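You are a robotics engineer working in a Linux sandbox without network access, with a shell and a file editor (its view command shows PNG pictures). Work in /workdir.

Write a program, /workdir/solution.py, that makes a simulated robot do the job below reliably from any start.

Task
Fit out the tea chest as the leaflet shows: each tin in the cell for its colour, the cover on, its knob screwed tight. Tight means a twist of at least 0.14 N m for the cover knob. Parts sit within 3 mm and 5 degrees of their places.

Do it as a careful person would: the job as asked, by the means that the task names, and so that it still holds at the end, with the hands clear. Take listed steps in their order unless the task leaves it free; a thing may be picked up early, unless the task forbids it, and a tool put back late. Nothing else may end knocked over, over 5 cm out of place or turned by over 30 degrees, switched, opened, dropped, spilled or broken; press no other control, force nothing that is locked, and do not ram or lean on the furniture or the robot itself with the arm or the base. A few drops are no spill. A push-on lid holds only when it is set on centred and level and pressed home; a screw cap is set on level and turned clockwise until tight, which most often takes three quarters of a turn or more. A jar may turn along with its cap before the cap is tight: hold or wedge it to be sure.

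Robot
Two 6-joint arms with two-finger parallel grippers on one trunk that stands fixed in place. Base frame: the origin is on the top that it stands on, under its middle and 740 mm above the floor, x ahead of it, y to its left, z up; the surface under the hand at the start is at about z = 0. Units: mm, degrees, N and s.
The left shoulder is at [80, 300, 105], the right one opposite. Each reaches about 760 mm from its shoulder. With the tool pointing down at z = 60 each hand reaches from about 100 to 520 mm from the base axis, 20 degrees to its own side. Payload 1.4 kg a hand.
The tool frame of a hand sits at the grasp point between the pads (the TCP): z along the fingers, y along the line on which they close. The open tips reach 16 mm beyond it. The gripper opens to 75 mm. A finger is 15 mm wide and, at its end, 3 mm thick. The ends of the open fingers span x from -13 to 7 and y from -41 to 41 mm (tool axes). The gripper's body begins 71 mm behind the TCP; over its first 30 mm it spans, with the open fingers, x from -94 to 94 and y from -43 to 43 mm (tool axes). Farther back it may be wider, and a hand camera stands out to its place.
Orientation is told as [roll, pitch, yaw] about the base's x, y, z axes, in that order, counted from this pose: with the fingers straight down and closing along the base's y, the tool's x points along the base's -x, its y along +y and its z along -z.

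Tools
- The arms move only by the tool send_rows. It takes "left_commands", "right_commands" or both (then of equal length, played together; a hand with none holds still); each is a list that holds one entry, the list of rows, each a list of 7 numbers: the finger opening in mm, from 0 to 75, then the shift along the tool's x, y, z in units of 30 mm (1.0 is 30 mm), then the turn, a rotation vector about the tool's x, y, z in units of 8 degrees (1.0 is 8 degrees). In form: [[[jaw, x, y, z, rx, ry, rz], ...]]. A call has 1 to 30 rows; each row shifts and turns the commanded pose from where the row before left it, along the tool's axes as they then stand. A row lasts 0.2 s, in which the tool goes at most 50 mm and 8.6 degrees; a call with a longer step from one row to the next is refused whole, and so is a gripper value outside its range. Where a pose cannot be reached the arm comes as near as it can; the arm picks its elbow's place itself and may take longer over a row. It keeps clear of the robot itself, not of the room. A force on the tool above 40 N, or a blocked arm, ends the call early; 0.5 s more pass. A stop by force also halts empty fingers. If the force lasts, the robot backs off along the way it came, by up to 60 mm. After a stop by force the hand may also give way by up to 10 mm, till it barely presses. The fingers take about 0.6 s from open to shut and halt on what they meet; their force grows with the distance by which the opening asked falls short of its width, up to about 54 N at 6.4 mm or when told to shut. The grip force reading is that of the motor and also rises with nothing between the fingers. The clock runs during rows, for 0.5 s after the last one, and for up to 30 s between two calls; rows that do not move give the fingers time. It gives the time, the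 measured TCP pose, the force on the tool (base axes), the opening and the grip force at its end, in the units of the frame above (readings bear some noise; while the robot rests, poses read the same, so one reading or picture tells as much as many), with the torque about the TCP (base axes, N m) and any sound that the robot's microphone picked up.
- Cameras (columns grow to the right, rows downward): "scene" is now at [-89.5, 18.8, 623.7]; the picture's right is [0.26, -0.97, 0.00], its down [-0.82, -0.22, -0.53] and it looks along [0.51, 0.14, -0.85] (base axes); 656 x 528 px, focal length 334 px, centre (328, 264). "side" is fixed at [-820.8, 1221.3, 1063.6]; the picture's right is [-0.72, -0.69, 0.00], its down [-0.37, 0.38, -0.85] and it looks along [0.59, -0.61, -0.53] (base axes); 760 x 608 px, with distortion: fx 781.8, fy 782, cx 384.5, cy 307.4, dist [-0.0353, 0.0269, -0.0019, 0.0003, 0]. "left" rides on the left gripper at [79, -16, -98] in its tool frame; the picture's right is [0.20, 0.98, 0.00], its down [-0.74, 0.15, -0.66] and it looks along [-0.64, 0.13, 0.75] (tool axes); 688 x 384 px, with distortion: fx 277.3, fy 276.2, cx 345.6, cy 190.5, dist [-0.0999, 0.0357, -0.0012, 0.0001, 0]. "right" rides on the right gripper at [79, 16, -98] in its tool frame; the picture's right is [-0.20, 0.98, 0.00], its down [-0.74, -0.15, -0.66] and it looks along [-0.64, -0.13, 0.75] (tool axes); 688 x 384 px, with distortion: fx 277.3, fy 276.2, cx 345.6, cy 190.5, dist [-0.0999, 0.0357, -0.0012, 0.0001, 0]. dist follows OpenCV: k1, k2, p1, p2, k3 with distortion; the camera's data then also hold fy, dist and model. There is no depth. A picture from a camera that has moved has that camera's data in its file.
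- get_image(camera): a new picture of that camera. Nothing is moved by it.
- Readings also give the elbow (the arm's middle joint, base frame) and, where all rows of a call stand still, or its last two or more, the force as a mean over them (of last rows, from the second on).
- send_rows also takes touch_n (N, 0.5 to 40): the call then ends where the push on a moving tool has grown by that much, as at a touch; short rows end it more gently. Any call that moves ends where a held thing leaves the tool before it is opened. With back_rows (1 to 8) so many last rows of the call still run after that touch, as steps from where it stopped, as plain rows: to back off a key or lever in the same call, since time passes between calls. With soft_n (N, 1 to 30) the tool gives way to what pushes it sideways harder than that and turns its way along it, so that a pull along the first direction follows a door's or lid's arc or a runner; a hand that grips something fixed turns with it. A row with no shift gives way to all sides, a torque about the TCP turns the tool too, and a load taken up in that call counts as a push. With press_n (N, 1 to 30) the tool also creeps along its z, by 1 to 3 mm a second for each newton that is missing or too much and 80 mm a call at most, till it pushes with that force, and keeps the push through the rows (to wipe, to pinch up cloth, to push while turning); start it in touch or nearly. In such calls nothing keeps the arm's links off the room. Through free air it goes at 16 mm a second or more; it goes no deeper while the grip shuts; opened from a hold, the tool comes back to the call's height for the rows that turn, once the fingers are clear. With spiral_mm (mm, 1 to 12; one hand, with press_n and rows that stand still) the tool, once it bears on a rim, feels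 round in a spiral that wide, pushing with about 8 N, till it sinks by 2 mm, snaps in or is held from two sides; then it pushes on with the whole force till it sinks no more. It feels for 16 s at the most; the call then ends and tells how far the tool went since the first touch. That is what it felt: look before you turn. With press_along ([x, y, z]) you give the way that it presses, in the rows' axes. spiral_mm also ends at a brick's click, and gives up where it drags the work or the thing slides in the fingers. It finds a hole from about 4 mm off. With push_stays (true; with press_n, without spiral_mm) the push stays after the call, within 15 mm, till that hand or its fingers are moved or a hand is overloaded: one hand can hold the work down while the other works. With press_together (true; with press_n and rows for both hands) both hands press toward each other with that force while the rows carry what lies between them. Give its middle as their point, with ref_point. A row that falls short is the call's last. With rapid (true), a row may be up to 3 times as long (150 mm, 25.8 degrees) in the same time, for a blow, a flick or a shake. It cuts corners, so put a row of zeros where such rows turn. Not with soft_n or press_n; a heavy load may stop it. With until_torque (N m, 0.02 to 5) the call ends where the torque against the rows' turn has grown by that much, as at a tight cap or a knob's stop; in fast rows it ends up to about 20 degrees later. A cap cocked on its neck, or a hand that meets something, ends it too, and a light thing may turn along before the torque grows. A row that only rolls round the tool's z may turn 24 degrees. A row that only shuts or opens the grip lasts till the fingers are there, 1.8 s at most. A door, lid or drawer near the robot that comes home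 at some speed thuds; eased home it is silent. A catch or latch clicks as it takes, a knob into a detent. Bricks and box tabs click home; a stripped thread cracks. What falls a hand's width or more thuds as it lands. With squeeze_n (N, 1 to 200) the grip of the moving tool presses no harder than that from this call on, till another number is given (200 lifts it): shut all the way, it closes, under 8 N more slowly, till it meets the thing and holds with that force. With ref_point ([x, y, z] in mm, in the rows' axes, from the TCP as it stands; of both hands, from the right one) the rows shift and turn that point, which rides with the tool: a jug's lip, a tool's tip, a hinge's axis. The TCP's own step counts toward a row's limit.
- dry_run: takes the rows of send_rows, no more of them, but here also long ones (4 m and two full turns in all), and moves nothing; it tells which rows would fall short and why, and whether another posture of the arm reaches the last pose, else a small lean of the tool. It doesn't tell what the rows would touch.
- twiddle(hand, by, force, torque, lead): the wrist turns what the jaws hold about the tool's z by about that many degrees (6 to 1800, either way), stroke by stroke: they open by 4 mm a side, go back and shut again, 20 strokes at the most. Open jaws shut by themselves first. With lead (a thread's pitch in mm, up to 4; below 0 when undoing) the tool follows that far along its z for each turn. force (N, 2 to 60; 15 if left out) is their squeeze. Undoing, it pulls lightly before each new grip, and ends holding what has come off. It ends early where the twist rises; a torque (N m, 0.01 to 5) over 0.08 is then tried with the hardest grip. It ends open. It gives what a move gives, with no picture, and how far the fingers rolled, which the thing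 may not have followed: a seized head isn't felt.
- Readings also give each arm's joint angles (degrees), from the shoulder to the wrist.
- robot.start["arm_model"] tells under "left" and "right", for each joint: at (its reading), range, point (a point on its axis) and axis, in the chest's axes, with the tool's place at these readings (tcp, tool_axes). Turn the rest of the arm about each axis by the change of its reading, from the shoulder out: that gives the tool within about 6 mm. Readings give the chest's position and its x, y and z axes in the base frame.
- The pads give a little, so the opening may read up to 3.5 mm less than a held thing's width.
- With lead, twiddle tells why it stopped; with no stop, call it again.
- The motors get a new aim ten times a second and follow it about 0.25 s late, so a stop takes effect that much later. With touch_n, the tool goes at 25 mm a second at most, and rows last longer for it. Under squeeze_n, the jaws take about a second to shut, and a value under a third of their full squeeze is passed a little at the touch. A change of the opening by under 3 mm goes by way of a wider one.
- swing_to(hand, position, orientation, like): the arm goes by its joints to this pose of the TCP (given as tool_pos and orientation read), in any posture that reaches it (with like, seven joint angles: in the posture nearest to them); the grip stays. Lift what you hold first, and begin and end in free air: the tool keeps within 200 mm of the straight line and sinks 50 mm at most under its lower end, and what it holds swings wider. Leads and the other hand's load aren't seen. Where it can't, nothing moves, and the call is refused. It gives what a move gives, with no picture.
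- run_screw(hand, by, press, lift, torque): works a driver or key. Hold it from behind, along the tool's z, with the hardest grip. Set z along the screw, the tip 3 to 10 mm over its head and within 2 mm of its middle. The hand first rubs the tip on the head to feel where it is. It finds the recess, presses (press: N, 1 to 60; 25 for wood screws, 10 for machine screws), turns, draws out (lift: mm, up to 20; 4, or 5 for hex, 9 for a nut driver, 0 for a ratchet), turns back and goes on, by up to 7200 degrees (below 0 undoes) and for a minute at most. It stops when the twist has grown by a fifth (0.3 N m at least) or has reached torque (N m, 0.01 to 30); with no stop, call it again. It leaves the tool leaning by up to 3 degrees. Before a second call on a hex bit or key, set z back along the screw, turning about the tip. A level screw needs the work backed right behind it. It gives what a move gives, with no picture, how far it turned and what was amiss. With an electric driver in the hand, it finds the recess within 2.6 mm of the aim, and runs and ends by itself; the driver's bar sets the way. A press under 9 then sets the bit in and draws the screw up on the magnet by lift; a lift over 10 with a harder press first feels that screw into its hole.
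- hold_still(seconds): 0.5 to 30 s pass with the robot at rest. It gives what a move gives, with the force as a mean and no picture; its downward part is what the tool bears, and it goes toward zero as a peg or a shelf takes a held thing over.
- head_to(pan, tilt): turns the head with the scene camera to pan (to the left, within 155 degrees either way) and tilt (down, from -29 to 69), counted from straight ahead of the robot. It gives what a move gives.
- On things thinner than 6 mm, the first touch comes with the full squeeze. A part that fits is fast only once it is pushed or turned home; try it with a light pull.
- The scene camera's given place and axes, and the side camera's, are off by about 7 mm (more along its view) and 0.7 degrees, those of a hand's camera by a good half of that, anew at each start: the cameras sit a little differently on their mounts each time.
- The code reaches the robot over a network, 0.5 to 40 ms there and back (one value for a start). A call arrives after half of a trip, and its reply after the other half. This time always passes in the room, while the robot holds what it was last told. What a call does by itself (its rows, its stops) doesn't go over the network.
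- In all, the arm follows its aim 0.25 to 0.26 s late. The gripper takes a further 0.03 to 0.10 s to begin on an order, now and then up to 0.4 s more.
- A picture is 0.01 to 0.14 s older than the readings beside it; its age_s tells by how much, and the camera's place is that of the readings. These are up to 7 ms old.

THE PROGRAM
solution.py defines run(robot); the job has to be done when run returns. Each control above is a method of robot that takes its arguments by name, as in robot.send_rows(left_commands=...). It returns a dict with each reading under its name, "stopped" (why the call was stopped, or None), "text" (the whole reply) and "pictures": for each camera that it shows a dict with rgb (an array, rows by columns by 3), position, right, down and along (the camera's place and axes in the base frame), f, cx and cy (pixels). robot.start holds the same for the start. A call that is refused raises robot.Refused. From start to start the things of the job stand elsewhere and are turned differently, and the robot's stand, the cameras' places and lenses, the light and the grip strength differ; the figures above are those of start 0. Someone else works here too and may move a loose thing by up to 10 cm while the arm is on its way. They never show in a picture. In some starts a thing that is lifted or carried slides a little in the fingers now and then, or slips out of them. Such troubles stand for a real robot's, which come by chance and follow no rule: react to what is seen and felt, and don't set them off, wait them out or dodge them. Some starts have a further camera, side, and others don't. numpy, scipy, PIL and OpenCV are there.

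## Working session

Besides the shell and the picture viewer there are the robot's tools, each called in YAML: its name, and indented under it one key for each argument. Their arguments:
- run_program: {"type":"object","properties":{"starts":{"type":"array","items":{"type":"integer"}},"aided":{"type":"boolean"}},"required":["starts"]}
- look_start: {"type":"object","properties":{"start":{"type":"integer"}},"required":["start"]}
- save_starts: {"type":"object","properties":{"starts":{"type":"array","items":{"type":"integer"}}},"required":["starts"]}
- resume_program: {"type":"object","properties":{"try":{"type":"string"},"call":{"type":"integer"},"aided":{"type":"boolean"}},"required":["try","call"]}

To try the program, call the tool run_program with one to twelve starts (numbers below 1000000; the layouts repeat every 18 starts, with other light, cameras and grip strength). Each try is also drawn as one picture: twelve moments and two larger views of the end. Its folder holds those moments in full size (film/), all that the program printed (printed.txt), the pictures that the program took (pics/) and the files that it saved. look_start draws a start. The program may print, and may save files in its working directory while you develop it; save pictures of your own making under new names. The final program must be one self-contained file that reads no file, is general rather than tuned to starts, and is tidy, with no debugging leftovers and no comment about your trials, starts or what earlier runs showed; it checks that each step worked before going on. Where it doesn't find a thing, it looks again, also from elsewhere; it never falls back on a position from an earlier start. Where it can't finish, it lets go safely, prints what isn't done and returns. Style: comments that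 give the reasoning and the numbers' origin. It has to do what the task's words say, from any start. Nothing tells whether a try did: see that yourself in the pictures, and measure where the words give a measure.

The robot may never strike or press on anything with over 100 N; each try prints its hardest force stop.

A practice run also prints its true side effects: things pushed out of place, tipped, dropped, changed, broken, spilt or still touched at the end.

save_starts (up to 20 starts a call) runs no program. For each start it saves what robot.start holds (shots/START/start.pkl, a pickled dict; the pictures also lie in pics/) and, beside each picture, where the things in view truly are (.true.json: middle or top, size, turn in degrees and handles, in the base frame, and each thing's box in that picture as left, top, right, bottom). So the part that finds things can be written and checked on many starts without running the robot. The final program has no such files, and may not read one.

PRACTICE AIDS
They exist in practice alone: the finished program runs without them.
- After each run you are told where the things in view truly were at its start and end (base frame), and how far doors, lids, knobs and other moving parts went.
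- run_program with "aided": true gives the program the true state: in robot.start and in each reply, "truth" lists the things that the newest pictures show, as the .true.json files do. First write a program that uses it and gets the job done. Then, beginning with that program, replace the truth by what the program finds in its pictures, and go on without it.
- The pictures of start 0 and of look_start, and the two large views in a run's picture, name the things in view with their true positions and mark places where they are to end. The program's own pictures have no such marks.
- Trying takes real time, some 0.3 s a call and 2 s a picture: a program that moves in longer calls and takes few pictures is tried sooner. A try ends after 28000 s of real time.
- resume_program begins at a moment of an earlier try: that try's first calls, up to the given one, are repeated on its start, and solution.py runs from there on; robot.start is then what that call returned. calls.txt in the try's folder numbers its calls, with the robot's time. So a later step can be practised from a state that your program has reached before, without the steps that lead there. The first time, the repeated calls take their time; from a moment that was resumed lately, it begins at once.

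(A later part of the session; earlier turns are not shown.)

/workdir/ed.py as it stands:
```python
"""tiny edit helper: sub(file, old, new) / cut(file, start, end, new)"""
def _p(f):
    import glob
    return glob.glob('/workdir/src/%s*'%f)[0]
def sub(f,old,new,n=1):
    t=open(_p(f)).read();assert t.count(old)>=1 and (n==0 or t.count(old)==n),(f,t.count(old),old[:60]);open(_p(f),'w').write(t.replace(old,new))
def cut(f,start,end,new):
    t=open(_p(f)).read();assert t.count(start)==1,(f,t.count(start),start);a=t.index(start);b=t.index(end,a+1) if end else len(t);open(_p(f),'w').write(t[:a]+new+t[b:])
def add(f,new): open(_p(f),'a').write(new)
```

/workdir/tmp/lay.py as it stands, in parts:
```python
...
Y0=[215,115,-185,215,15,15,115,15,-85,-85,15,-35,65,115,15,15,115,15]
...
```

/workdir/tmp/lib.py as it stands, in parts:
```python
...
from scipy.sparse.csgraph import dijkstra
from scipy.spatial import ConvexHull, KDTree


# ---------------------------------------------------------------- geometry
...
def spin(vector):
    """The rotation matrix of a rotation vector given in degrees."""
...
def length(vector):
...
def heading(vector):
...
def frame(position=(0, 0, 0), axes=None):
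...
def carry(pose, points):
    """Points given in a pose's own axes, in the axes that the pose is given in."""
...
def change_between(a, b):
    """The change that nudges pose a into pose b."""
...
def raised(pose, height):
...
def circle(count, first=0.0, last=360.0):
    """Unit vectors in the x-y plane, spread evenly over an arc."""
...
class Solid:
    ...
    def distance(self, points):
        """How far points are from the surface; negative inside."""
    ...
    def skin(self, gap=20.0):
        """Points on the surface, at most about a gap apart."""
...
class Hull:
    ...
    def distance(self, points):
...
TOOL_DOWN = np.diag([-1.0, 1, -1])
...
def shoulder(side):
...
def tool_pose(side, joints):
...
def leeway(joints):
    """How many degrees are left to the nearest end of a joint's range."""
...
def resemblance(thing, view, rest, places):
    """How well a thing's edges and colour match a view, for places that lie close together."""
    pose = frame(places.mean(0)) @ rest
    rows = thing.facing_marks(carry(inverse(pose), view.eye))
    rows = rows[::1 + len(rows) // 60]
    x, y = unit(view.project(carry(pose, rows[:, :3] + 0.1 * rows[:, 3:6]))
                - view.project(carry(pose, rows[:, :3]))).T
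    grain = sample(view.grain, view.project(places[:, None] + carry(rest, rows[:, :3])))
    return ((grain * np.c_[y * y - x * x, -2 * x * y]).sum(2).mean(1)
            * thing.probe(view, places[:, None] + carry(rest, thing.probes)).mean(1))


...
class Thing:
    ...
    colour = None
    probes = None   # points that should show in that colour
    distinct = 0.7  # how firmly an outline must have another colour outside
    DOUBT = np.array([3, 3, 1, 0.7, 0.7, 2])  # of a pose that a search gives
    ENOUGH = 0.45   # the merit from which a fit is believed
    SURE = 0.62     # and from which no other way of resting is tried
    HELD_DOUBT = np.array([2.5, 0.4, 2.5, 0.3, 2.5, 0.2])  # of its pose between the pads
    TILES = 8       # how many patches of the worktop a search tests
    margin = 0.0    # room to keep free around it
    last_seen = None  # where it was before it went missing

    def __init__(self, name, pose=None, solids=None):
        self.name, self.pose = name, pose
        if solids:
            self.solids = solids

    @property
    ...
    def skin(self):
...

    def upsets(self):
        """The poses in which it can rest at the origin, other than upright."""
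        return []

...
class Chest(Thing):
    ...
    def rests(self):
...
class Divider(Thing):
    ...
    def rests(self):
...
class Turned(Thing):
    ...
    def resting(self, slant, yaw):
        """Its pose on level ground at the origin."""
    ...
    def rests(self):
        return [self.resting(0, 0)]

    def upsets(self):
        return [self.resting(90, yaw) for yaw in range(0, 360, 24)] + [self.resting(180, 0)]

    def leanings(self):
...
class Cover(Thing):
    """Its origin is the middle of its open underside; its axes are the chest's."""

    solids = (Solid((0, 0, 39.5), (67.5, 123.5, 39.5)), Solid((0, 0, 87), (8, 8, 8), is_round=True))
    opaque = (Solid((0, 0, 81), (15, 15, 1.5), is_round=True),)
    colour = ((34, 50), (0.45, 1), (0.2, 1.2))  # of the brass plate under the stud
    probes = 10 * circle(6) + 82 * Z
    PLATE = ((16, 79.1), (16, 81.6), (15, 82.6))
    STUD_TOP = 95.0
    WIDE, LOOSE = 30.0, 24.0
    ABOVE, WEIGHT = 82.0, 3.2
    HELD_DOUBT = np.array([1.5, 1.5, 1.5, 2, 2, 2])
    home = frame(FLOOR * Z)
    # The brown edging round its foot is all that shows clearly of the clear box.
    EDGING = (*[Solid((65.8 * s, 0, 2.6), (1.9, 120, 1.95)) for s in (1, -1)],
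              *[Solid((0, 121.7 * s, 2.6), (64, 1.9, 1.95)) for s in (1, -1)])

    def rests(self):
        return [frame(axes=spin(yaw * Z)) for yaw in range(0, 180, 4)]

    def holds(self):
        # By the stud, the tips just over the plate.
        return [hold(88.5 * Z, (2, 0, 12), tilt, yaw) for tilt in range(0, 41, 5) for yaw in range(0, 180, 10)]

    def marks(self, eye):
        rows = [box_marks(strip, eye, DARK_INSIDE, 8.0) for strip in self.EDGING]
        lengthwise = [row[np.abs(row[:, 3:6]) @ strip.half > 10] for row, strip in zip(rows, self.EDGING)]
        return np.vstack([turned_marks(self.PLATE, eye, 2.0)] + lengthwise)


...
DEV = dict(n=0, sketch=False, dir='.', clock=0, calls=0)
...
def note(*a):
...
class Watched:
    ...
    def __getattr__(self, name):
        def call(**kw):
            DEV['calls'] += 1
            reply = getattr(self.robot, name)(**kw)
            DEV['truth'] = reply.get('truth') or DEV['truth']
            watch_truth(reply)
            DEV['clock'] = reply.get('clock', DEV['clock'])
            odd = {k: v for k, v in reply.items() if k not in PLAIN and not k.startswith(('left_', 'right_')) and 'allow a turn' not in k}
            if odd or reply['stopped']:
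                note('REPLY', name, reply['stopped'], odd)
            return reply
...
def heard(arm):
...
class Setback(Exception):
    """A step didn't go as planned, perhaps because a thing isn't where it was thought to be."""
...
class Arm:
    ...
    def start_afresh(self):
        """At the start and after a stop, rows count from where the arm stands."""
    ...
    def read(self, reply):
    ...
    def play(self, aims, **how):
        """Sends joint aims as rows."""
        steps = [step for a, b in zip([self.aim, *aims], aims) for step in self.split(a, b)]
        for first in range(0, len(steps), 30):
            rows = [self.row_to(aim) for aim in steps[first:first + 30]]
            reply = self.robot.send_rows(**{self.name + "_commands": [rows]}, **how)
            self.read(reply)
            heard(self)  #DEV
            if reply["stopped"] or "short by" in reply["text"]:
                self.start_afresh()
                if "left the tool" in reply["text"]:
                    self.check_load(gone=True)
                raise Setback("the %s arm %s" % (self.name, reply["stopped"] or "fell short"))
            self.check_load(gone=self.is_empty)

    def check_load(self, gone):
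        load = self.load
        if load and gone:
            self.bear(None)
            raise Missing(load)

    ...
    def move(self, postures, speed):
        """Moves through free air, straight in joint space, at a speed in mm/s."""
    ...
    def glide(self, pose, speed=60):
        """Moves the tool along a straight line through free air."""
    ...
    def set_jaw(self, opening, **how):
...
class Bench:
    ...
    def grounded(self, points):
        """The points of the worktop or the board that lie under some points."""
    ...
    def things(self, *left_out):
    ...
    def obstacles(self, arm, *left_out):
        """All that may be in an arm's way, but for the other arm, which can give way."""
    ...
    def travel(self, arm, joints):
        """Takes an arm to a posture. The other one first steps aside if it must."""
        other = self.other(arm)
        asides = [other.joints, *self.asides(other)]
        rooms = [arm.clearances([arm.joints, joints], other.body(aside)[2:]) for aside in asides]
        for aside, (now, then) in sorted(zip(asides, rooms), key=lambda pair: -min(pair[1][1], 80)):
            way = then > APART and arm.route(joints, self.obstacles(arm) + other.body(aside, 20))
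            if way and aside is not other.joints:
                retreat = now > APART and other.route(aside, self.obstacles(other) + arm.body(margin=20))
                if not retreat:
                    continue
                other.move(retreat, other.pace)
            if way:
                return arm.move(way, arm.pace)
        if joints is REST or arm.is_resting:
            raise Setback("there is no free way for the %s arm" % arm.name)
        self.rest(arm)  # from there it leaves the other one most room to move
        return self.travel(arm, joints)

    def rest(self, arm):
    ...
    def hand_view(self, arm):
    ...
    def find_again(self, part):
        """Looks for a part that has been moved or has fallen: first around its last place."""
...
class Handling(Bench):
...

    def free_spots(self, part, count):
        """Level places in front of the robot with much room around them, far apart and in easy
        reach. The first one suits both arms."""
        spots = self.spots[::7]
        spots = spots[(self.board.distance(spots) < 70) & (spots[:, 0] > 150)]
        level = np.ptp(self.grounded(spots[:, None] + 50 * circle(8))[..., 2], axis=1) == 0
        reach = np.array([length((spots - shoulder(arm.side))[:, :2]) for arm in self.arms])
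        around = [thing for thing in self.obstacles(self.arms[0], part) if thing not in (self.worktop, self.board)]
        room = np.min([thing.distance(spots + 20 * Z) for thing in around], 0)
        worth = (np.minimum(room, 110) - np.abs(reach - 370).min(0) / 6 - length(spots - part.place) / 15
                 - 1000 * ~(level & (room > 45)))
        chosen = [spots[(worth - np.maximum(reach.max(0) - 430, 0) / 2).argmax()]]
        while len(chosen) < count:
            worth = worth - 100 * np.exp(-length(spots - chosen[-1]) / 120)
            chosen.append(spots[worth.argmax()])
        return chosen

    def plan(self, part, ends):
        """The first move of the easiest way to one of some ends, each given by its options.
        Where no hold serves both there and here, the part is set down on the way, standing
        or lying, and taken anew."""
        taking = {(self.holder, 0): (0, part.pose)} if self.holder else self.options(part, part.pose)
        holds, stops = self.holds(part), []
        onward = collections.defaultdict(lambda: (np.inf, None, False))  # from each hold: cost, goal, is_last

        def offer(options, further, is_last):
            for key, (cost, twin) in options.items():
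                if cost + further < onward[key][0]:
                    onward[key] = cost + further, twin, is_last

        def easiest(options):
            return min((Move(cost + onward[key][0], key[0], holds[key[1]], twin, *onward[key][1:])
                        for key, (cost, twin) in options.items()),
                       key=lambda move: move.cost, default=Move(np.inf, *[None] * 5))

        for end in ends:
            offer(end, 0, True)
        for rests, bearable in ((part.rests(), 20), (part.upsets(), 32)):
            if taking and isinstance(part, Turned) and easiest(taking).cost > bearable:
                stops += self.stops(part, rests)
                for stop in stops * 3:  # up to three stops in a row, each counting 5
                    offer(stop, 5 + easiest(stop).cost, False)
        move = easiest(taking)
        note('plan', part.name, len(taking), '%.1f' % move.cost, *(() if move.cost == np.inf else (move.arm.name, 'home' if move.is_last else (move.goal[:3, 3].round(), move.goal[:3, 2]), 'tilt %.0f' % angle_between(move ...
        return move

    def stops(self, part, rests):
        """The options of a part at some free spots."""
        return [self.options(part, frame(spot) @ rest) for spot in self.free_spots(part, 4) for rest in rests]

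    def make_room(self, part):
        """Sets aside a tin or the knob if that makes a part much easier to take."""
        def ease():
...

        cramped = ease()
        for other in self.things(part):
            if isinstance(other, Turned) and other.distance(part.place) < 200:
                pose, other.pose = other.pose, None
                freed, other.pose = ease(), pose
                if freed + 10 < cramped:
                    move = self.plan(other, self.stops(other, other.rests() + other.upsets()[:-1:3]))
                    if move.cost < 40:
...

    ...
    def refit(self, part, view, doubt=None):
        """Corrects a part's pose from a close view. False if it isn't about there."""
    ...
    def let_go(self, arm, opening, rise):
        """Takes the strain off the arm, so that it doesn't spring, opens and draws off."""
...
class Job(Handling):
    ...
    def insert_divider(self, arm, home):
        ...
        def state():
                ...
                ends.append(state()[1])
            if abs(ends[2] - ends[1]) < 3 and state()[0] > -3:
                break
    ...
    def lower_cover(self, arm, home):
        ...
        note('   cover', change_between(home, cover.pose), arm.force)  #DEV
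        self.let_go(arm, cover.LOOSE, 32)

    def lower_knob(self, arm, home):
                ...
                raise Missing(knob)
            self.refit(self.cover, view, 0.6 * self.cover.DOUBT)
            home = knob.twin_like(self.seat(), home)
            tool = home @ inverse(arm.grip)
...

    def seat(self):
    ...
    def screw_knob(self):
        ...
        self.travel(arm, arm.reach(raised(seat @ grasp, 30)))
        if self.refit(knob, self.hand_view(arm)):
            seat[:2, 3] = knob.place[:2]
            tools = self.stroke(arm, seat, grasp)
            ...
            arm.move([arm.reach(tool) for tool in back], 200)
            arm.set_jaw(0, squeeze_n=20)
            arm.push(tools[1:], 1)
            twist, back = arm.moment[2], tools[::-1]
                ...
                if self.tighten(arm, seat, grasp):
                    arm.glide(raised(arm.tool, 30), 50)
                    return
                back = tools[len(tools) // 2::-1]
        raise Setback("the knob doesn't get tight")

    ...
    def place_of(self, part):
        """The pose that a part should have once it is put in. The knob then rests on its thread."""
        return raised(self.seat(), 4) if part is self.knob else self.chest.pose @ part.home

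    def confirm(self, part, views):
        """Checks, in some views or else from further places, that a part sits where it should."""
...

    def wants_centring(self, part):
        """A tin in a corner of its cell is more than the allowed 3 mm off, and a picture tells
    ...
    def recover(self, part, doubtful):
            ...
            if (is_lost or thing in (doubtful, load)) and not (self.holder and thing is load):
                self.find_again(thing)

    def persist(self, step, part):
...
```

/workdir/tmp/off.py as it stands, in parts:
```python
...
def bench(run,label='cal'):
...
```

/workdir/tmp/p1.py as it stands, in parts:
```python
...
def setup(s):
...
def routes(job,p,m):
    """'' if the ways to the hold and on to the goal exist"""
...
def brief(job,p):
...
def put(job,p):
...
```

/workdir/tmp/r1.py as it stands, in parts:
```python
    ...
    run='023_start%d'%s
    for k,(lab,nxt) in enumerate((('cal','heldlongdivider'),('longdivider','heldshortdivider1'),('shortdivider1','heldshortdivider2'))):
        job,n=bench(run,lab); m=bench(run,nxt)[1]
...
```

```bash
cd /workdir && ./lg 030_start56 "^.34[0-9] " 170 | head -16; grep -E "^(35[0-9]) " runs/030_start56/moves.txt | cut -c1-190;  ./lg 030_start56 "^.24[5-9] " 120 | head -22; grep -h "   tin \[" runs/030_start{37,41,52}/log.txt | awk -F'tin \\[' '{print $2}' | tr -d ']' | awk '$3<10{printf "%.1f,%.1f,%.1f ",$1,$2,$3}'
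```

```text
[341 522] settled 2 [0.4 -0.11 1.03] [-0.08 0.1 0.06]
[342 523] tin [0.03 0.26 -0.01]
[347 527] chest [1.02 0.23 -2.03 0.21 0.07 0.02] 155 0.82 [0.06 0.12 0.14 0.08 0.11 0.05]
[347 527] refit ginger tin [1.1 -0.9 0.5 -0.7 0.1 0.] 91 merit 0.93 share 0.93 exposed 0.74 lines 20 [0.93]
[347 527] CHECKPOINT ginger tin real 651 cpu 135 mem 377
[347 527] plan lemon tin 33 16.5 right home tilt 50 [1 0 23.] [-101 19 121 48 51 81.] [-0 -6 131 26 48 -46.]
[348 527] TRUTH moved mint tea tin [315.0, -571.0, 43.0] [382.0, -546.0, 43.0] 106.0 0
[349 537] TRUTH moved mint tea tin [382.0, -546.0, 43.0] [399.0, -540.0, 43.0] 107.0 0
[352 542] refit lemon tin [-1.2 0.3 0.1 0.3 -0.9 0.] 89 merit 0.89 share 0.89 exposed 1.00 lines 8 [0.9 0.89 0.76 0.75]
[354 544] settled 1 [-0.39 -0.82 1.98] [-0.67 -0.05 -0.12]
[355 546] at hold [0.5 -2 0.2 0.5 0 -0.] 55.0
[356 547] gripped 46.4 [0 -0.2 0.3 -0.3 0.3 0.1]
[357 548] CHECKPOINT held lemon tin real 670 cpu 139 mem 377
[358 548] TRUTH moved earl grey tea tin [155.0, -512.0, 24.0] [164.0, -423.0, 24.0] -96.0 90
[358 552] REPLY send_rows stopped in row 12 (right hand): the held thing left the tool; the commanded pose is now the measured one {'heard': 'thud', 'stopped in row 12 (r
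[358 552] SETBACK the lemon tin isn't where it was expected [([136.0, -649.0, 24.0], -107.0, 90)]
350 r at [ 117.8 -597.5   60.8] q [-101.   15.  117.   56.   51.   81.] lag [ 0.21  0.02  0.75 -0.49 -0.17 -0.08] F [ 0.7 -0.6  1.1] M [0.01 0.01 0.02] w 74.9
351 r at [ 117.8 -597.2   60.8] q [-101.   15.  117.   56.   51.   81.] lag [ 0.22  0.01  0.76 -0.58 -0.17 -0.08] F [ 0.5 -0.1  0.8] M [0.   0.01 0.  ] w 74.9
353 r at [ 118.6 -597.9   51.7] q [-101.   17.  117.   55.   51.   80.] lag [ 0.06 -0.26  1.16 -0.64 -0.35 -0.04] F [-0.1 -1.3  0.3] M [ 0.05  0.03 -0.02] w 54.7
354 r at [ 118.8 -596.    51.1] q [-101.   17.  118.   55.   51.   80.] lag [-0.02  0.21  0.52  0.47 -0.33 -0.11] F [ 0.6 -2.2  0. ] M [-0.02  0.    0.  ] w 54.7
355 r at [ 118.9 -594.7   23.3] q [-101.   20.  121.   49.   50.   79.] lag [ 0.12  0.02  0.92 -1.12 -0.3   0.33] F [0.9 0.4 1.4] M [ 0.03  0.03 -0.03] w 54.7
356 r at [ 119.1 -594.5   23. ] q [-102.   20.  121.   48.   50.   79.] lag [ 0.22  0.09  0.51 -0.61  0.09  0.22] F [ 0.1 -0.9  1.4] M [0.03 0.07 0.01] w 46.4
357 r at [ 119.2 -594.7   49.9] q [-101.   17.  118.   55.   50.   80.] lag [ 0.5  -1.05 -0.53  0.59 -0.65  0.28] F [-1.   0.6 -1.6] M [-0.01  0.03  0.05] w 46.4
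358 r at [ 213.1 -541.5  134. ] q [-81.   7. 109.  65.  49.  54.] lag [ 66.62 -14.19  -2.04  -9.71  -2.19 -86.45] F [ 0.1  1.8 -0.4] M [-0.06 -0.01  0.02] w 0.0
359 r at [ 213.3 -541.9  134.3] q [-81.   7. 109.  65.  49.  54.] lag [-0.03 -0.07  0.09 -0.03 -0.09  0.  ] F [ 0.2  0.9 -0.4] M [-0.01  0.   -0.01] w 10.1
[248 402] settled 4 [0.75 -0.53 0.55] [-0.14 -0.19 -0.1]
[249 403] gripped 2.9 [-1.2 -1 -0.2 0.3 -0.3 -0.1]
[250 405] CHECKPOINT held short divider 3 real 538 cpu 123 mem 377
[254 412] load short divider 3 [-3.78 -0.09 0.47 0.01 3.82 -0.01] 28 0.97 [1.1 0.24 1.61 0.22 1.14 0.17] w 2.9
[254 412] chest [0.64 0.1 -0.89 0.05 0.1 0.3] 197 0.90 [0.1 0.06 0.05 0.04 0.08 0.06]
[255 413] settled 0 [-0.11 0.16 0.19] [0.04 0.06 -0.16]
[255 413] state [-12.1 0.2 43.8 -0.2 65.8] F [1.6 -0.2 -1.1]
[256 414] settled 0 [0.11 0.62 -1.2] [0 -0.03 -0.17]
[256 414] state [-9.9 0.6 32.2 0.3 55.] F [-1.3 -0.7 0.4]
[257 416] state [-3.8 0.6 34.4 1.9 59.4] F [-3.3 0.1 1.2]
[258 417] state [-3.5 1.3 34.6 1.2 60.1] F [-1.7 -2.5 1.6]
[259 418] state [-3.3 -0.2 34.6 0.5 60.9] F [0 2 0.1]
[260 420] state [-3.2 0.9 34.9 1.2 60.8] F [-1.2 -1.8 0.3]
[260 420] state [-3.2 0.9 34.9 1.2 60.8] F [-1.2 -1.8 0.3]
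[261 421] state [-3.4 1.7 34.8 2 60.8] F [-1.7 -2.2 0.7]
[262 422] state [-3.5 -0.6 33.4 0.5 59.6] F [0.1 3.5 -0.9]
[263 424] state [-3.1 1.8 34.9 2 61.] F [-2.8 -2.3 0.7]
[263 424] state [-3.1 1.8 34.9 2 61.] F [-2.8 -2.3 0.7]
[264 425] state [-3 2.2 35.2 2.4 61.2] F [-2.9 -2.7 1.]
[265 426] state [-3.3 -0.5 33.6 0.4 60.2] F [0.7 3.9 -0.7]
[266 428] state [-3.4 1.9 34.6 2 60.2] F [-1.3 -1.7 0.4]
[266 428] state [-3.4 1.9 34.6 2 60.2] F [-1.3 -1.7 0.4]
-0.2,0.5,-1.1 -0.3,-0.0,0.0 -0.2,-0.1,-1.0 0.7,-0.1,2.0 0.4,0.6,0.6 0.1,-0.5,0.1 -0.2,-0.1,0.9 -0.7,0.2,0.1 0.3,0.2,0.6 -0.2,-0.8,-0.4 -0.1,0.3,-0.1 0.9,-0.4,-0.2 0.8,0.1,1.1 -0.2,0.6,0.5 0.4,-0.7,1.1 -0.4,0.1,0.3 1.7,0.7,1.4 0.1,-0.4,0.9 -0.6,0.4,0.2 0.3,0.8,0.8 0.8,1.4,1.4 -0.2,1.7,0.9 1.2,2.9,1.2 -0.2,-0.3,0.5 -0.2,1.1,0.1 -0.1,1.2,0.3 0.2,0.1,0.2 1.6,-0.4,0.4 0.5,0.3,-0.5 -0.5,-0.2,0.2 -0.3,0.3,0.4 -1.5,-0.0,-0.2 -0.9,-0.7,0.1 
```

```bash
cd /workdir && cat > tmp/x.py <<'E'
from ed import *
sub('00',"from scipy.spatial import ConvexHull, KDTree\n","from scipy.spatial import ConvexHull, KDTree\nfrom scipy.spatial.transform import Rotation\n")
cut('50',"            reply = self.robot.send_rows(","    def check_load(",'''            self.heed(self.robot.send_rows(**{self.name + "_commands": [rows]}, **how))

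    def anchor(self):
        """The robot's sum of the rows strays from this one by about 0.03 degrees a call.
        A swing to the present aim, which hardly moves the arm, makes the two equal again."""
        if leeway(self.aim) > 1:
            pose = tool_pose(self.side, self.aim)
            angles = Rotation.from_matrix(pose[:3, :3] @ TOOL_DOWN).as_euler("xyz", degrees=True)
            with contextlib.suppress(self.robot.Refused):  # the next one will do as well
                reply = self.robot.swing_to(hand=self.name, position=pose[:3, 3].tolist(),
                                            orientation=angles.tolist(), like=np.insert(self.aim, 2, 0).tolist())
                self.commanded = pose
                self.heed(reply)

    def heed(self, reply):
        """Reads the reply to a move, and raises a setback if that was cut short or the load is gone."""
        self.read(reply)
        heard(self)  #DEV
        if reply["stopped"] or "short by" in reply["text"]:
            self.start_afresh()
            self.check_load(gone="left the tool" in reply["text"])
            raise Setback("the %s arm %s" % (self.name, reply["stopped"] or "fell short"))
        self.check_load(gone=self.is_empty)

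''')
sub('60',"                return arm.move(way, arm.pace)\n","                arm.move(way, arm.pace)\n                return arm.anchor()\n")
sub('45',"            reply = getattr(self.robot, name)(**kw)\n","            try:\n                reply = getattr(self.robot, name)(**kw)\n            except self.Refused as e:\n                note('REFUSED', name, e)\n                raise\n")
sub('30',"""    return ((grain * np.c_[y * y - x * x, -2 * x * y]).sum(2).mean(1)
""","""    return ((grain * np.c_[y * y - x * x, -2 * x * y]).sum((1, 2)) / max(len(rows), 1)
""")
sub('80',"and state()[0] > -3:","and (state()[0] > -3 or width == 10):")
# cover and knob
sub('80',"""        self.let_go(arm, cover.LOOSE, 32)""","""        if change_between(home, cover.pose)[2] > 5:
            raise Setback("the cover doesn't go all the way down")
        self.let_go(arm, cover.LOOSE, 32)""")
sub('80',"""            self.refit(self.cover, view, 0.6 * self.cover.DOUBT)
""","""            self.cover.pose = self.place_of(self.cover)
            self.refit(self.cover, view, [2, 2, 0.4, 0.4, 0.4, 1])
""")
sub('80',"raised(self.seat(), 4) if","raised(self.seat(), 4.5) if")
sub('80',"            arm.set_jaw(0, squeeze_n=20)\n","            arm.anchor()\n            arm.set_jaw(0, squeeze_n=20)\n")
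sub('80',"""                    arm.glide(raised(arm.tool, 30), 50)
                    return
""","""                    arm.glide(raised(seat @ grasp, 30), 50)
                    knob.pose = raised(seat, 1)
                    self.refit(knob, self.hand_view(arm), [2, 2, 3, 1, 1, 1])
                    note('KNOB HEIGHT', knob.place - self.seat()[:3, 3])  #DEV
                    return
""")
sub('80',"        if self.refit(knob, self.hand_view(arm)):\n","        knob.pose = raised(seat, 1)\n        if self.refit(knob, self.hand_view(arm), [3, 3, 3, 1, 1, 1]):\n            note('KNOB BEFORE', knob.place - self.seat()[:3, 3])  #DEV\n")
sub('80',"""                self.find_again(thing)
""","""                if not (thing is part and self.has_arrived(part)):
                    self.find_again(thing)
""")
sub('80',"""    def wants_centring(""",'''    def has_arrived(self, part):
        """Whether a part that was last known close over its place sits in it."""
        if part.pose is None or length((part.place - self.place_of(part)[:3, 3])[:2]) > 20:
            return False
        with contextlib.suppress(Missing):
            self.confirm(part, [])
            return True
        return False

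    def wants_centring(''')
# making room
cut('70',"    def free_spots(self, part, count):","        worth = (np.minimum",'''    def free_spots(self, part, rest, count):
        """Level places in front of the robot with much room around them, far apart and in easy
        reach. The first one suits both arms."""
        spots = self.spots[::7]
        spots = spots[(self.board.distance(spots) < 100) & (spots[:, 0] > 100)]
        under, around_it = spots[:, None] + 50 * circle(8), spots[:, None] + carry(rest, part.skin())
        level = self.grounded(under)[..., 2].min(1) == self.grounded(np.hstack([under, around_it]))[..., 2].max(1)
        reach = np.array([length((spots - shoulder(arm.side))[:, :2]) for arm in self.arms])
        around = [thing for thing in self.obstacles(self.arms[0], part) if thing not in (self.worktop, self.board)]
        middles = spots[:, None] + part.footprint @ rest[:3, :3].T + 20 * Z
        room = np.min([thing.distance(middles) for thing in around], (0, 2))
''')
sub('70',"(self.board.distance(spots) < 100) & (spots[:, 0] > 100)","(self.board.distance(spots) < 70) & (spots[:, 0] > 150)")
sub('70',"for spot in self.free_spots(part, 4) for rest in rests]","for rest in rests for spot in self.free_spots(part, rest, 4)]")
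sub('70',"""        chosen = [spots[(worth - np.maximum(reach.max(0) - 430, 0) / 2).argmax()]]
        while len(chosen) < count:
            worth = worth - 100 * np.exp(-length(spots - chosen[-1]) / 120)
            chosen.append(spots[worth.argmax()])
        return chosen
""","""        chosen = [(worth - np.maximum(reach.max(0) - 430, 0) / 2).argmax()]
        while len(chosen) < count:
            worth = worth - 100 * np.exp(-length(spots - spots[chosen[-1]]) / 120)
            chosen.append(worth.argmax())
        return [spots[number] for number in set(chosen) if level[number] and room[number] > 45]
""")
sub('70',"((part.rests(), 20), (part.upsets(), 32)):\n            if taking and isinstance(part, Turned) and","((part.stances(), 20), (part.upsets(), 32)):\n            if taking and rests and")
cut('70',"        cramped = ease()\n","                pose, other.pose = other.pose, None",'''        cramped = ease()
        for other in sorted(self.things(part, *self.done), key=lambda one: one.distance(part.place)):
            if other.stances() and other.distance(part.place) < 200:
''')
sub('70',"other.rests() + other.upsets()[:-1:3]","other.stances() + other.upsets()[:-1:3]")
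sub('70',"Sets aside a tin or the knob if","Sets aside another part if")
sub('40',"    def upsets(self):\n        \"\"\"The poses in which",'''    def stances(self):
        """The poses at the origin in which it may be set down for a while."""
        return []

    def upsets(self):
        """The poses in which''')
sub('40',"""        return [self.resting(0, 0)]
""","""        return [self.resting(0, 0)]

    def stances(self):
        return self.rests()
""")
sub('40',"""        return [frame(axes=spin(yaw * Z)) for yaw in range(0, 180, 4)]
""","""        return [frame(axes=spin(yaw * Z)) for yaw in range(0, 180, 4)]

    def stances(self):
        return [frame(axes=spin(yaw * Z)) for yaw in range(0, 180, 45)]
""")
sub('40',"    margin = 0.0 ","    footprint = np.zeros((1, 3))  # seen from above, none of it is over 30 mm from one of these\n    margin = 0.0 ")
sub('40',"    STUD_TOP = 95.0\n","    footprint = np.mgrid[-46:47:46, -102:103:34, 0:1].reshape(3, -1).T\n")
E
PYTHONPATH=. python3 tmp/x.py && grep -n STUD_TOP src/*; ./build.py lib && cat > tmp/d7.py <<'E'
from off import *
import p1
job,_=bench('030_start22','shortdivider1')
job.take=lambda p,m: print('take',p.name,m.cost,m.arm.name,m.goal[:3,3],heading(m.goal[:3,0]),p1.routes(job,p,m))
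job.set_down=lambda *a:0
t=time.time();print(job.make_room(job.dividers[2]),time.time()-t)
for s in (0,1,2,8,11,12):
    job=p1.setup(s);job.cover.pose=frame([420,p1.Y0[s]+263,8])
    job.take=lambda p,m: print('take',p.name,m.cost,m.arm.name,m.goal[:3,3],heading(m.goal[:3,0]),p1.routes(job,p,m))
    job.set_down=lambda *a:0
    p1.put(job,job.dividers[0])
    print(s,p1.brief(job,job.dividers[1]),job.make_room(job.dividers[1]))
E
cd tmp; OMP_NUM_THREADS=1 python3 d7.py
```

```text
take cover 2.44324803529308 left [251.02 504.22   0.  ] 90.0 
True 6.376911878585815
take cover 2.625539494075926 left [432. 489.   8.] 180.0 
0 FAIL True
take cover 2.2341806806634836 left [208. 613.   0.] -90.00000000000001 
1 FAIL True
take cover 2.60172754420178 left [320. 313.   0.] 90.0 
2 FAIL True
take cover 2.2687835096493094 left [320. 413.   0.] 90.0 
8 FAIL True
take cover 2.1877559861941362 left [320. 463.   0.] 90.0 
11 FAIL True
take cover 2.095153609553578 left [208. 563.   0.] 90.0 
12 FAIL True
```

```bash
cd /workdir && ls && wc -l src/* && cat build.py && cat tmp/e1.py && cat sm
```

```text
build.py
ed.py
lg
pics
pv
runs
shots
sm
solution.py
src
start0
tmp
    18 src/00_head.py
   136 src/10_geometry.py
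    96 src/20_kinematics.py
   385 src/30_vision.py
   399 src/40_things.py
    52 src/42_hand.py
   147 src/45_dev.py
   404 src/50_arm.py
   329 src/60_bench.py
   263 src/70_handling.py
   384 src/80_job.py
  2613 total
#!/usr/bin/env python3
"""build.py [final | extra.py ...]: joins src/NN_*.py into solution.py. Lines tagged #DEV and src/*_dev.py are left out of 'final'."""
import glob,sys,re
final='final' in sys.argv[1:]
def join(final,extra=()):
    parts=[]
    for f in sorted(glob.glob('/workdir/src/[0-9]*.py'))+list(extra):
        if final and f.endswith('_dev.py'): continue
        t=open(f).read()
        if final: t=''.join(l for l in t.splitlines(True) if '#DEV' not in l)
        parts.append(t.strip('\n')+'\n')
    return '\n\n'.join(parts)
open('/workdir/tmp/lib.py','w').write(join(False))
if 'lib' not in sys.argv[1:]:
    t=join(final,[a for a in sys.argv[1:] if a.endswith('.py')])
    for a in sys.argv[1:]:
        if a.endswith('.pk'):
            import base64,zlib
            t=t.replace('SAVED = None','SAVED = %r'%base64.b64encode(zlib.compress(open(a,'rb').read())).decode())
    open('/workdir/solution.py','w').write(t)
def run(robot):
    def steps(job):
        try:
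            for p in job.parts:
                if p not in job.done:
                    job.fit(p)
        except Setback as e:
            note('NOT DONE', e)
        job.finish()
    drive(robot, steps)
#!/bin/bash
# sm run : short account of a batch
for d in /workdir/runs/$1*; do echo "== $(basename $d): $(grep -s CHECKPOINT $d/log.txt | grep -v 'held\|recover' | tail -1 | cut -d' ' -f1,2,4,5)"
grep -sE "SETBACK|TRUTH|REPLY|Error|Setback:|Missing:|Refused|confirm.*False|NOT DONE" $d/log.txt | sed 's/  */ /g; s/\.0\b//g; s/; the commanded pose is now the measured one//; s/REPLY send_rows stopped.*heard/heard/; s/, .stopped in.*//' | cut -c1-${W:-150} | head -${H:-14}; done
```

```bash
cd /workdir && cat src/80_job.py
```

```text
# ---------------------------------------------------------------- the job


class Job(Handling):
    """The leaflet's steps."""

    def home_of(self, part, model):
        return part.twin_like(self.chest.pose @ part.home, model)

    def measure(self, arm):
        view = self.hand_view(arm)
        if not self.refit_load(arm, view):
            raise Setback("the %s doesn't sit in the fingers as it did" % arm.load.name)
        if not self.refit_chest(view):
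            raise Missing(self.chest)

    def insert_divider(self, arm, home):
        """The grooves leave 0.6 mm a side, less than the arm can be aimed. So one end is
        dipped inside the chest and rubbed along the wall until it snaps into its groove;
        then the other end is swung about it until that drops in too."""
        divider = arm.load
        span, corner = 2 * divider.half, np.array([divider.half, 0, -divider.HALF_HEIGHT])

        def aim(along, aside, height, far_aside, far_height):
            """The tool's pose that puts the two lower corners so far from their places."""
            turn = spin(np.degrees([0, far_height - height, aside - far_aside]) / span)
            return home @ frame(corner + [along, aside, height], turn) @ frame(-corner) @ inverse(arm.grip)

        def state():
            corners = np.array([corner, corner * [-1, 1, 1]])
            near, far = carry(inverse(home) @ divider.pose, corners) - corners
            note('   state', np.r_[near, far[1:]].round(1), 'F', (arm.force @ home[:3, :3]).round(1))  #DEV
            return np.r_[near, far[1:]]

        self.travel(arm, arm.reach(aim(-14, 0, 58, 0, 82)))
        arm.glide(aim(-14, 0, 48, 0, 70))
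        self.measure(arm)
        home = self.home_of(divider, home)
        arm.settle(aim(-12, 0, 44, 0, 66), carry(arm.grip, corner), 2.0)
        state()
        arm.settle(aim(-10, 0, 31, 0, 54), carry(arm.grip, corner), 1.0)
        state()
        arm.push([aim(4, 0, 31, 0, 54)], 4)
        state()
        for width in (4, 7, 10):
            ends = []
            for side in (width, -width, width):
                arm.push([aim(5, side, 31, side, 54)], 4)
                ends.append(state()[1])
            if abs(ends[2] - ends[1]) < 3 and (state()[0] > -3 or width == 10):
                break
        else:
            raise Setback("the %s doesn't find its groove" % divider.name)
        groove = np.mean(ends[1:])
        for width in (4, 8, 12):
            arm.push([aim(5, groove, 31, groove, 44)], 3)
            state()
            for side, far in ((0, 34), (width, 30), (-width, 28), (width, 26), (0, 24)):
                arm.push([aim(5, groove, 31, groove + side, far)], 4)
                state()
            if state()[4] < 33.5:
                break
        else:
            raise Setback("the far end of the %s doesn't find its groove" % divider.name)
        far = state()[3]
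        for height in (20, 10, 0, -8):
            arm.push([aim(0, groove, height, far, height)], 3)
            state()
        for depth in (-8, -14, -20):
            if state()[[2, 4]].max() < 3:
                break
            arm.push([aim(a, groove + b, depth, far + b, depth - 8) for a, b in ((6, 0), (0, 6), (-6, 0), (0, -6), (0, 0))], 2)
        if state()[[2, 4]].max() > 4:
            raise Setback("the %s doesn't go all the way down" % divider.name)
        self.let_go(arm, divider.LOOSE, 40)

    def lower_tin(self, arm, home):
        tin = arm.load
        others = [carry(self.chest.pose, other.home[:3, 3]) for other in self.done if other in self.tins]
        away = sum((unit(home[:3, 3] - place) for place in others if length(home[:3, 3] - place) < 70), np.zeros(3))
        self.travel(arm, arm.reach(frame(12 * away + (tin.ABOVE + 4) * Z) @ home @ inverse(arm.grip)))
        arm.glide(raised(home @ inverse(arm.grip), tin.ABOVE))
        self.measure(arm)
        tool = self.home_of(tin, home) @ inverse(arm.grip)
        foot = carry(arm.grip, -35 * Z)
        arm.settle(raised(tool, 44), foot, 0.9)
        arm.push([raised(tool, 26)], 4)
        # If it has come down on a divider or a wall, it is slid about on that until it drops in.
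        for offsets in np.split(np.linspace(4, 12, 24)[:, None] * circle(24, 0, 3 * 360), 8):
            miss = carry(arm.tool, foot) - carry(tool, foot)
            note('   tin', miss)  #DEV
            if miss[2] < 32.5:
                break
            arm.push([frame(offset - miss * [0.7, 0.7, 0]) @ raised(tool, 27) for offset in offsets], 3)
        else:
            raise Setback("the %s doesn't go into its cell" % tin.name)
        for _ in range(3):
            arm.settle(raised(tool, 3), foot, 0.6, 30)
            arm.push([raised(tool, -0.7)], 3)
            miss = carry(arm.tool, foot) - carry(tool, foot)
            note('   tin', miss)  #DEV
            if length(miss[:2]) < 1.3:
                break
        self.let_go(arm, tin.LOOSE, 32)

    def measure_tins(self):
        """From over the cover's stud, the tins hide nearly all of the chest. So they are
        measured in it once more, from the side, and their lids then stand in for it."""
        chest, places = self.chest, collections.defaultdict(list)
        for view in self.close_views(chest.place + 60 * Z, distances=(200, 280)):
            if self.refit_chest(view):
                for tin in self.tins:
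                    chest.single_out(tin)
                    self.refit(tin, view, [1.5, 1.5, 0.6, 0.5, 0.5, 0.01])
                    places[tin].append(carry(inverse(chest.pose), tin.place))
                    tin.pose = chest.pose @ frame(np.median(places[tin], 0))
                    chest.take_in(tin)

    def lower_cover(self, arm, home):
        cover = arm.load
        self.travel(arm, arm.reach(raised(home @ inverse(arm.grip), cover.ABOVE)))
        self.measure(arm)
        arm.settle(raised(self.home_of(cover, home) @ inverse(arm.grip), 76), arm.grip[:3, 3], 3)
        for _ in range(6):
            arm.glide(raised(self.home_of(cover, home) @ inverse(arm.grip), 50), 40)
            self.measure(arm)
            home = self.home_of(cover, home)
            tool = home @ inverse(arm.grip)
            arm.settle(raised(tool, 44), arm.grip[:3, 3], 0.6)
            arm.push([raised(tool, 28)], 6)
            miss = change_between(home, cover.pose)
            note('   cover', miss, arm.force)  #DEV
            if miss[2] < 33:
                break
        else:
            raise Setback("the cover doesn't go over the chest")
        arm.push([raised(tool, -12)], 8)
        note('   cover', change_between(home, cover.pose), arm.force)  #DEV
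        if change_between(home, cover.pose)[2] > 5:
            raise Setback("the cover doesn't go all the way down")
        self.let_go(arm, cover.LOOSE, 32)

    def lower_knob(self, arm, home):
        """Sets the knob on the stud and gives it a first turn, so that it stays there."""
        knob = arm.load
        self.travel(arm, arm.reach(raised(home @ inverse(arm.grip), knob.ABOVE)))
        for _ in range(4):
            view = self.hand_view(arm)
            if not self.refit_load(arm, view):
                raise Missing(knob)
            self.cover.pose = self.place_of(self.cover)
            self.refit(self.cover, view, [2, 2, 0.4, 0.4, 0.4, 1])
            home = knob.twin_like(self.seat(), home)
            tool = home @ inverse(arm.grip)
            arm.settle(raised(tool, 17), carry(arm.grip, -16 * Z), 0.6)
            arm.push([raised(tool, 10), raised(tool, -2)], 4)
            miss = change_between(home, knob.pose)
            note('   knob', miss, arm.force)  #DEV
            if miss[2] < 9.5 and length(miss[:2]) < 3.5:
                break
            arm.glide(raised(tool, knob.ABOVE - 8))
        else:
            raise Setback("the knob doesn't go over the stud")
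        tools = self.stroke(arm, raised(home, 2), inverse(arm.grip), 0)
        arm.push(tools, 2)
        self.let_go(arm, knob.LOOSE, 25)

    def seat(self):
        return self.cover.pose @ inverse(self.cover.home) @ self.knob.home

    def stroke(self, arm, seat, grasp, widest=80):
        """The tool's poses for as long a clockwise turn about the stud as the arm can make."""
        obstacles = self.obstacles(arm, self.knob)

        def is_free(tool):
            joints = arm.calibration.joints(tool)
            return (min(leeway(joints), leeway(arm.calibration.joints(raised(tool, 30)))) > 2
                    and arm.clearances([joints], obstacles, self.knob.LOOSE)[0] > 3)

        def sweep(yaws):
            return list(itertools.takewhile(is_free, (seat @ frame(axes=spin(yaw * Z)) @ grasp for yaw in yaws)))

        return sweep(range(8, widest + 1, 8))[::-1] + [seat @ grasp] + sweep(range(-8, -81, -8))

    def screw_knob(self):
        """Runs the knob down its six turns of thread, and then tightens it."""
        knob, seat = self.knob, self.seat()
        arm = min(self.arms, key=lambda one: length(seat[:3, 3] - carry(one.calibration.foot(), shoulder(one.side))))
        seat = frame(seat[:3, 3] + 2 * Z, spin(heading(shoulder(arm.side) - seat[:3, 3]) * Z))
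        grasp = max((hold(7 * Z, 6 * Z, tilt) for tilt in range(0, 31, 5)),
                    key=lambda one: len(self.stroke(arm, seat, one)))
        tools = self.stroke(arm, seat, grasp)
        note('screw', arm.name, len(tools), angle_between(grasp[:3, 2], -Z), arm.reach(tools[0]), arm.reach(tools[-1]))  #DEV
        arm.jaw = knob.WIDE
        self.travel(arm, arm.reach(raised(seat @ grasp, 30)))
        knob.pose = raised(seat, 1)
        if self.refit(knob, self.hand_view(arm), [3, 3, 3, 1, 1, 1]):
            note('KNOB BEFORE', knob.place - self.seat()[:3, 3])  #DEV
            seat[:2, 3] = knob.place[:2]
            tools = self.stroke(arm, seat, grasp)
        arm.glide(seat @ grasp)
        back = tools[len(tools) // 2::-1]
        for _ in range(math.ceil(3300 / (8 * len(tools)))):
            arm.move([arm.reach(tool) for tool in back], 200)
            arm.anchor()
            arm.set_jaw(0, squeeze_n=20)
            arm.push(tools[1:], 1)
            twist, back = arm.moment[2], tools[::-1]
            note('   stroke', twist, '%.2f' % (arm.aim - arm.joints)[5], arm.opening, change_between(tools[-1], arm.tool))  #DEV
            if arm.is_empty:
                raise Missing(knob)
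            arm.set_jaw(knob.LOOSE, squeeze_n=200)
            if twist > 0.15 or 8 * (len(tools) - 1) * (_ + 1) > 2160:
                arm.move([arm.reach(tool) for tool in back[:len(back) // 2]], 200)
                if self.tighten(arm, seat, grasp):
                    arm.glide(raised(seat @ grasp, 30), 50)
                    knob.pose = raised(seat, 1)
                    self.refit(knob, self.hand_view(arm), [2, 2, 3, 1, 1, 1])
                    note('KNOB HEIGHT', knob.place - self.seat()[:3, 3])  #DEV
                    return
                back = tools[len(tools) // 2::-1]
        raise Setback("the knob doesn't get tight")

    def tighten(self, arm, seat, grasp):
        arm.settle(seat @ grasp, 0 * Z, 1.5)
        arm.set_jaw(0)
        twists = []
        for yaw in np.arange(-1.5, -30, -1.5):
            arm.push([seat @ frame(axes=spin(yaw * Z)) @ grasp], 2)
            twists.append(arm.moment[2])
            if twists[-1] > 0.4 or len(twists) > 4 and max(twists) < 0.17:
                break
        note('   tighten', np.array(twists))  #DEV
        arm.relax()
        arm.set_jaw(self.knob.LOOSE)
        return twists[-1] > 0.4 or np.median(twists) > 0.24

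    def place_of(self, part):
        """The pose that a part should have once it is put in. The knob then rests on its thread."""
        return raised(self.seat(), 4.5) if part is self.knob else self.chest.pose @ part.home

    def confirm(self, part, views):
        """Checks, in some views or else from further places, that a part sits where it should."""
        for view in itertools.chain(views, self.close_views(carry(self.place_of(part), part.probes.mean(0)))):
            if part is self.knob or self.refit_chest(view):
                part.pose = home = part.twin_like(self.place_of(part), part.pose)
                if self.refit(part, view, [2, 2, 2, 1, 1, 1]) and part.is_near(part.pose, home, 5, 4):
                    return
                note('confirm', part.name, False, change_between(home, part.pose))  #DEV
        raise Missing(part)

    def has_arrived(self, part):
        """Whether a part that was last known close over its place sits in it."""
        if part.pose is None or length((part.place - self.place_of(part)[:3, 3])[:2]) > 20:
            return False
        with contextlib.suppress(Missing):
            self.confirm(part, [])
            return True
        return False

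    def wants_centring(self, part):
        """A tin in a corner of its cell is more than the allowed 3 mm off, and a picture tells
        its place to 0.5 mm. So from 2 mm on it is put in anew, if the fingers can get at it."""
        return (part in self.tins and length((part.place - self.place_of(part)[:3, 3])[:2]) > 2
                and bool(self.options(part, part.pose, part.ABOVE)))

    def bring(self, part):
        """Brings a part to its place, in as many moves as that takes."""
        views = []
        for moves in range(8):
            if views or not self.holder and part.is_near(part.pose, self.place_of(part), 7, 6):
                self.confirm(part, views)
                if moves > 3 or not self.wants_centring(part):
                    return
                note('CENTRE', part.name)  #DEV
                views = []
            move = self.plan(part, [self.options(part, self.place_of(part), part.ABOVE)])
            if move.cost > 35 and not self.holder and self.make_room(part):
                continue
            if move.cost == np.inf:
                raise Setback("no hold brings the %s to its place" % part.name, part)
            if not self.holder:
                self.take(part, move)
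                checkpoint(self, 'held ' + part.name)  #DEV
            if move.is_last:
                put = {Divider: self.insert_divider, Tin: self.lower_tin, Cover: self.lower_cover,
                       Knob: self.lower_knob}[type(part)]
                put(move.arm, move.goal)
                views = [self.hand_view(move.arm)]
            else:
                self.set_down(move.arm, move.goal)
        raise Setback("the %s doesn't come into a hold that takes it to its place" % part.name)

    def back_out(self):
        """Gets the hands out of whatever they were at."""
        for arm in self.arms:
            if not arm.load and arm.jaw == 0:
                arm.set_jaw(min(arm.opening + 10, OPEN), squeeze_n=200)
            if arm.tool[2, 3] < 140:
                with contextlib.suppress(Setback):
                    arm.move([arm.lifted(arm.joints, height) for height in (15, 30, 45)], 50)

    def recover(self, part, doubtful):
        """After a setback: puts back a load that keeps failing, and looks again for what is in doubt."""
        arm = self.holder
        load = arm and arm.load
        self.back_out()
        checkpoint(self, 'recover')  #DEV
        self.fumbles += 1
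        if self.holder and (self.fumbles > 2 or load is not part):
            self.put_back(arm)
        elif self.holder:
            self.refit_load(arm, self.hand_view(arm))
        for thing in (self.chest, *self.parts):
            is_lost = thing.pose is None and thing in (self.chest, part)
            if (is_lost or thing in (doubtful, load)) and not (self.holder and thing is load):
                if not (thing is part and self.has_arrived(part)):
                    self.find_again(thing)

    def persist(self, step, part):
        """Does a step, and after each setback looks again and begins it anew."""
        self.mishaps, setback = [], Missing(part) if part.pose is None else None
        for _ in range(10):
            self.attempt = None
            try:
                if setback:
                    self.recover(part, setback.thing)
                return step()
            except Setback as latest:
                note('SETBACK', latest, truth(part.name))  #DEV
                # A thing that goes missing once says nothing against the way that was tried.
                if self.attempt and (setback or not latest.thing):
                    self.mishaps.append(self.attempt)
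                setback = latest
        raise setback

    def check_tins(self):
        """A tin may have been nudged while its neighbours went in."""
        for rounds in range(4):
            self.measure_tins()
            strays = 0
            for tin in self.tins:
                self.chest.single_out(tin)
                if rounds < 3 and self.wants_centring(tin):
                    strays += 1
                    self.persist(functools.partial(self.bring, tin), tin)
                self.chest.take_in(tin)
            if not strays:
                return

    def fit(self, part):
        if part is self.cover:
            self.check_tins()
        self.persist(lambda: self.bring(part), part)
        if part is self.knob:
            checkpoint(self, 'on stud')  #DEV
            self.persist(self.screw_knob, part)
        elif part is not self.cover:
            self.chest.take_in(part)
        self.done.append(part)
        checkpoint(self, part.name)  #DEV

    def finish(self):
        """Puts back what is still in a hand, and takes the hands out of the way."""
        for _ in range(3):
            with contextlib.suppress(Setback, self.robot.Refused):
                self.back_out()
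                if self.holder:
                    self.put_back(self.holder)
                for arm in self.arms:
                    self.rest(arm)
                return


def run(robot):
    job = Job(robot)
    try:
        job.survey()
        for part in job.parts:
            job.fit(part)
    except (Setback, robot.Refused) as trouble:
        left = [part.name for part in job.parts if part not in job.done]
        print("Gave up: %s. Not done: %s." % (trouble, ", ".join(left)))
    job.finish()
```

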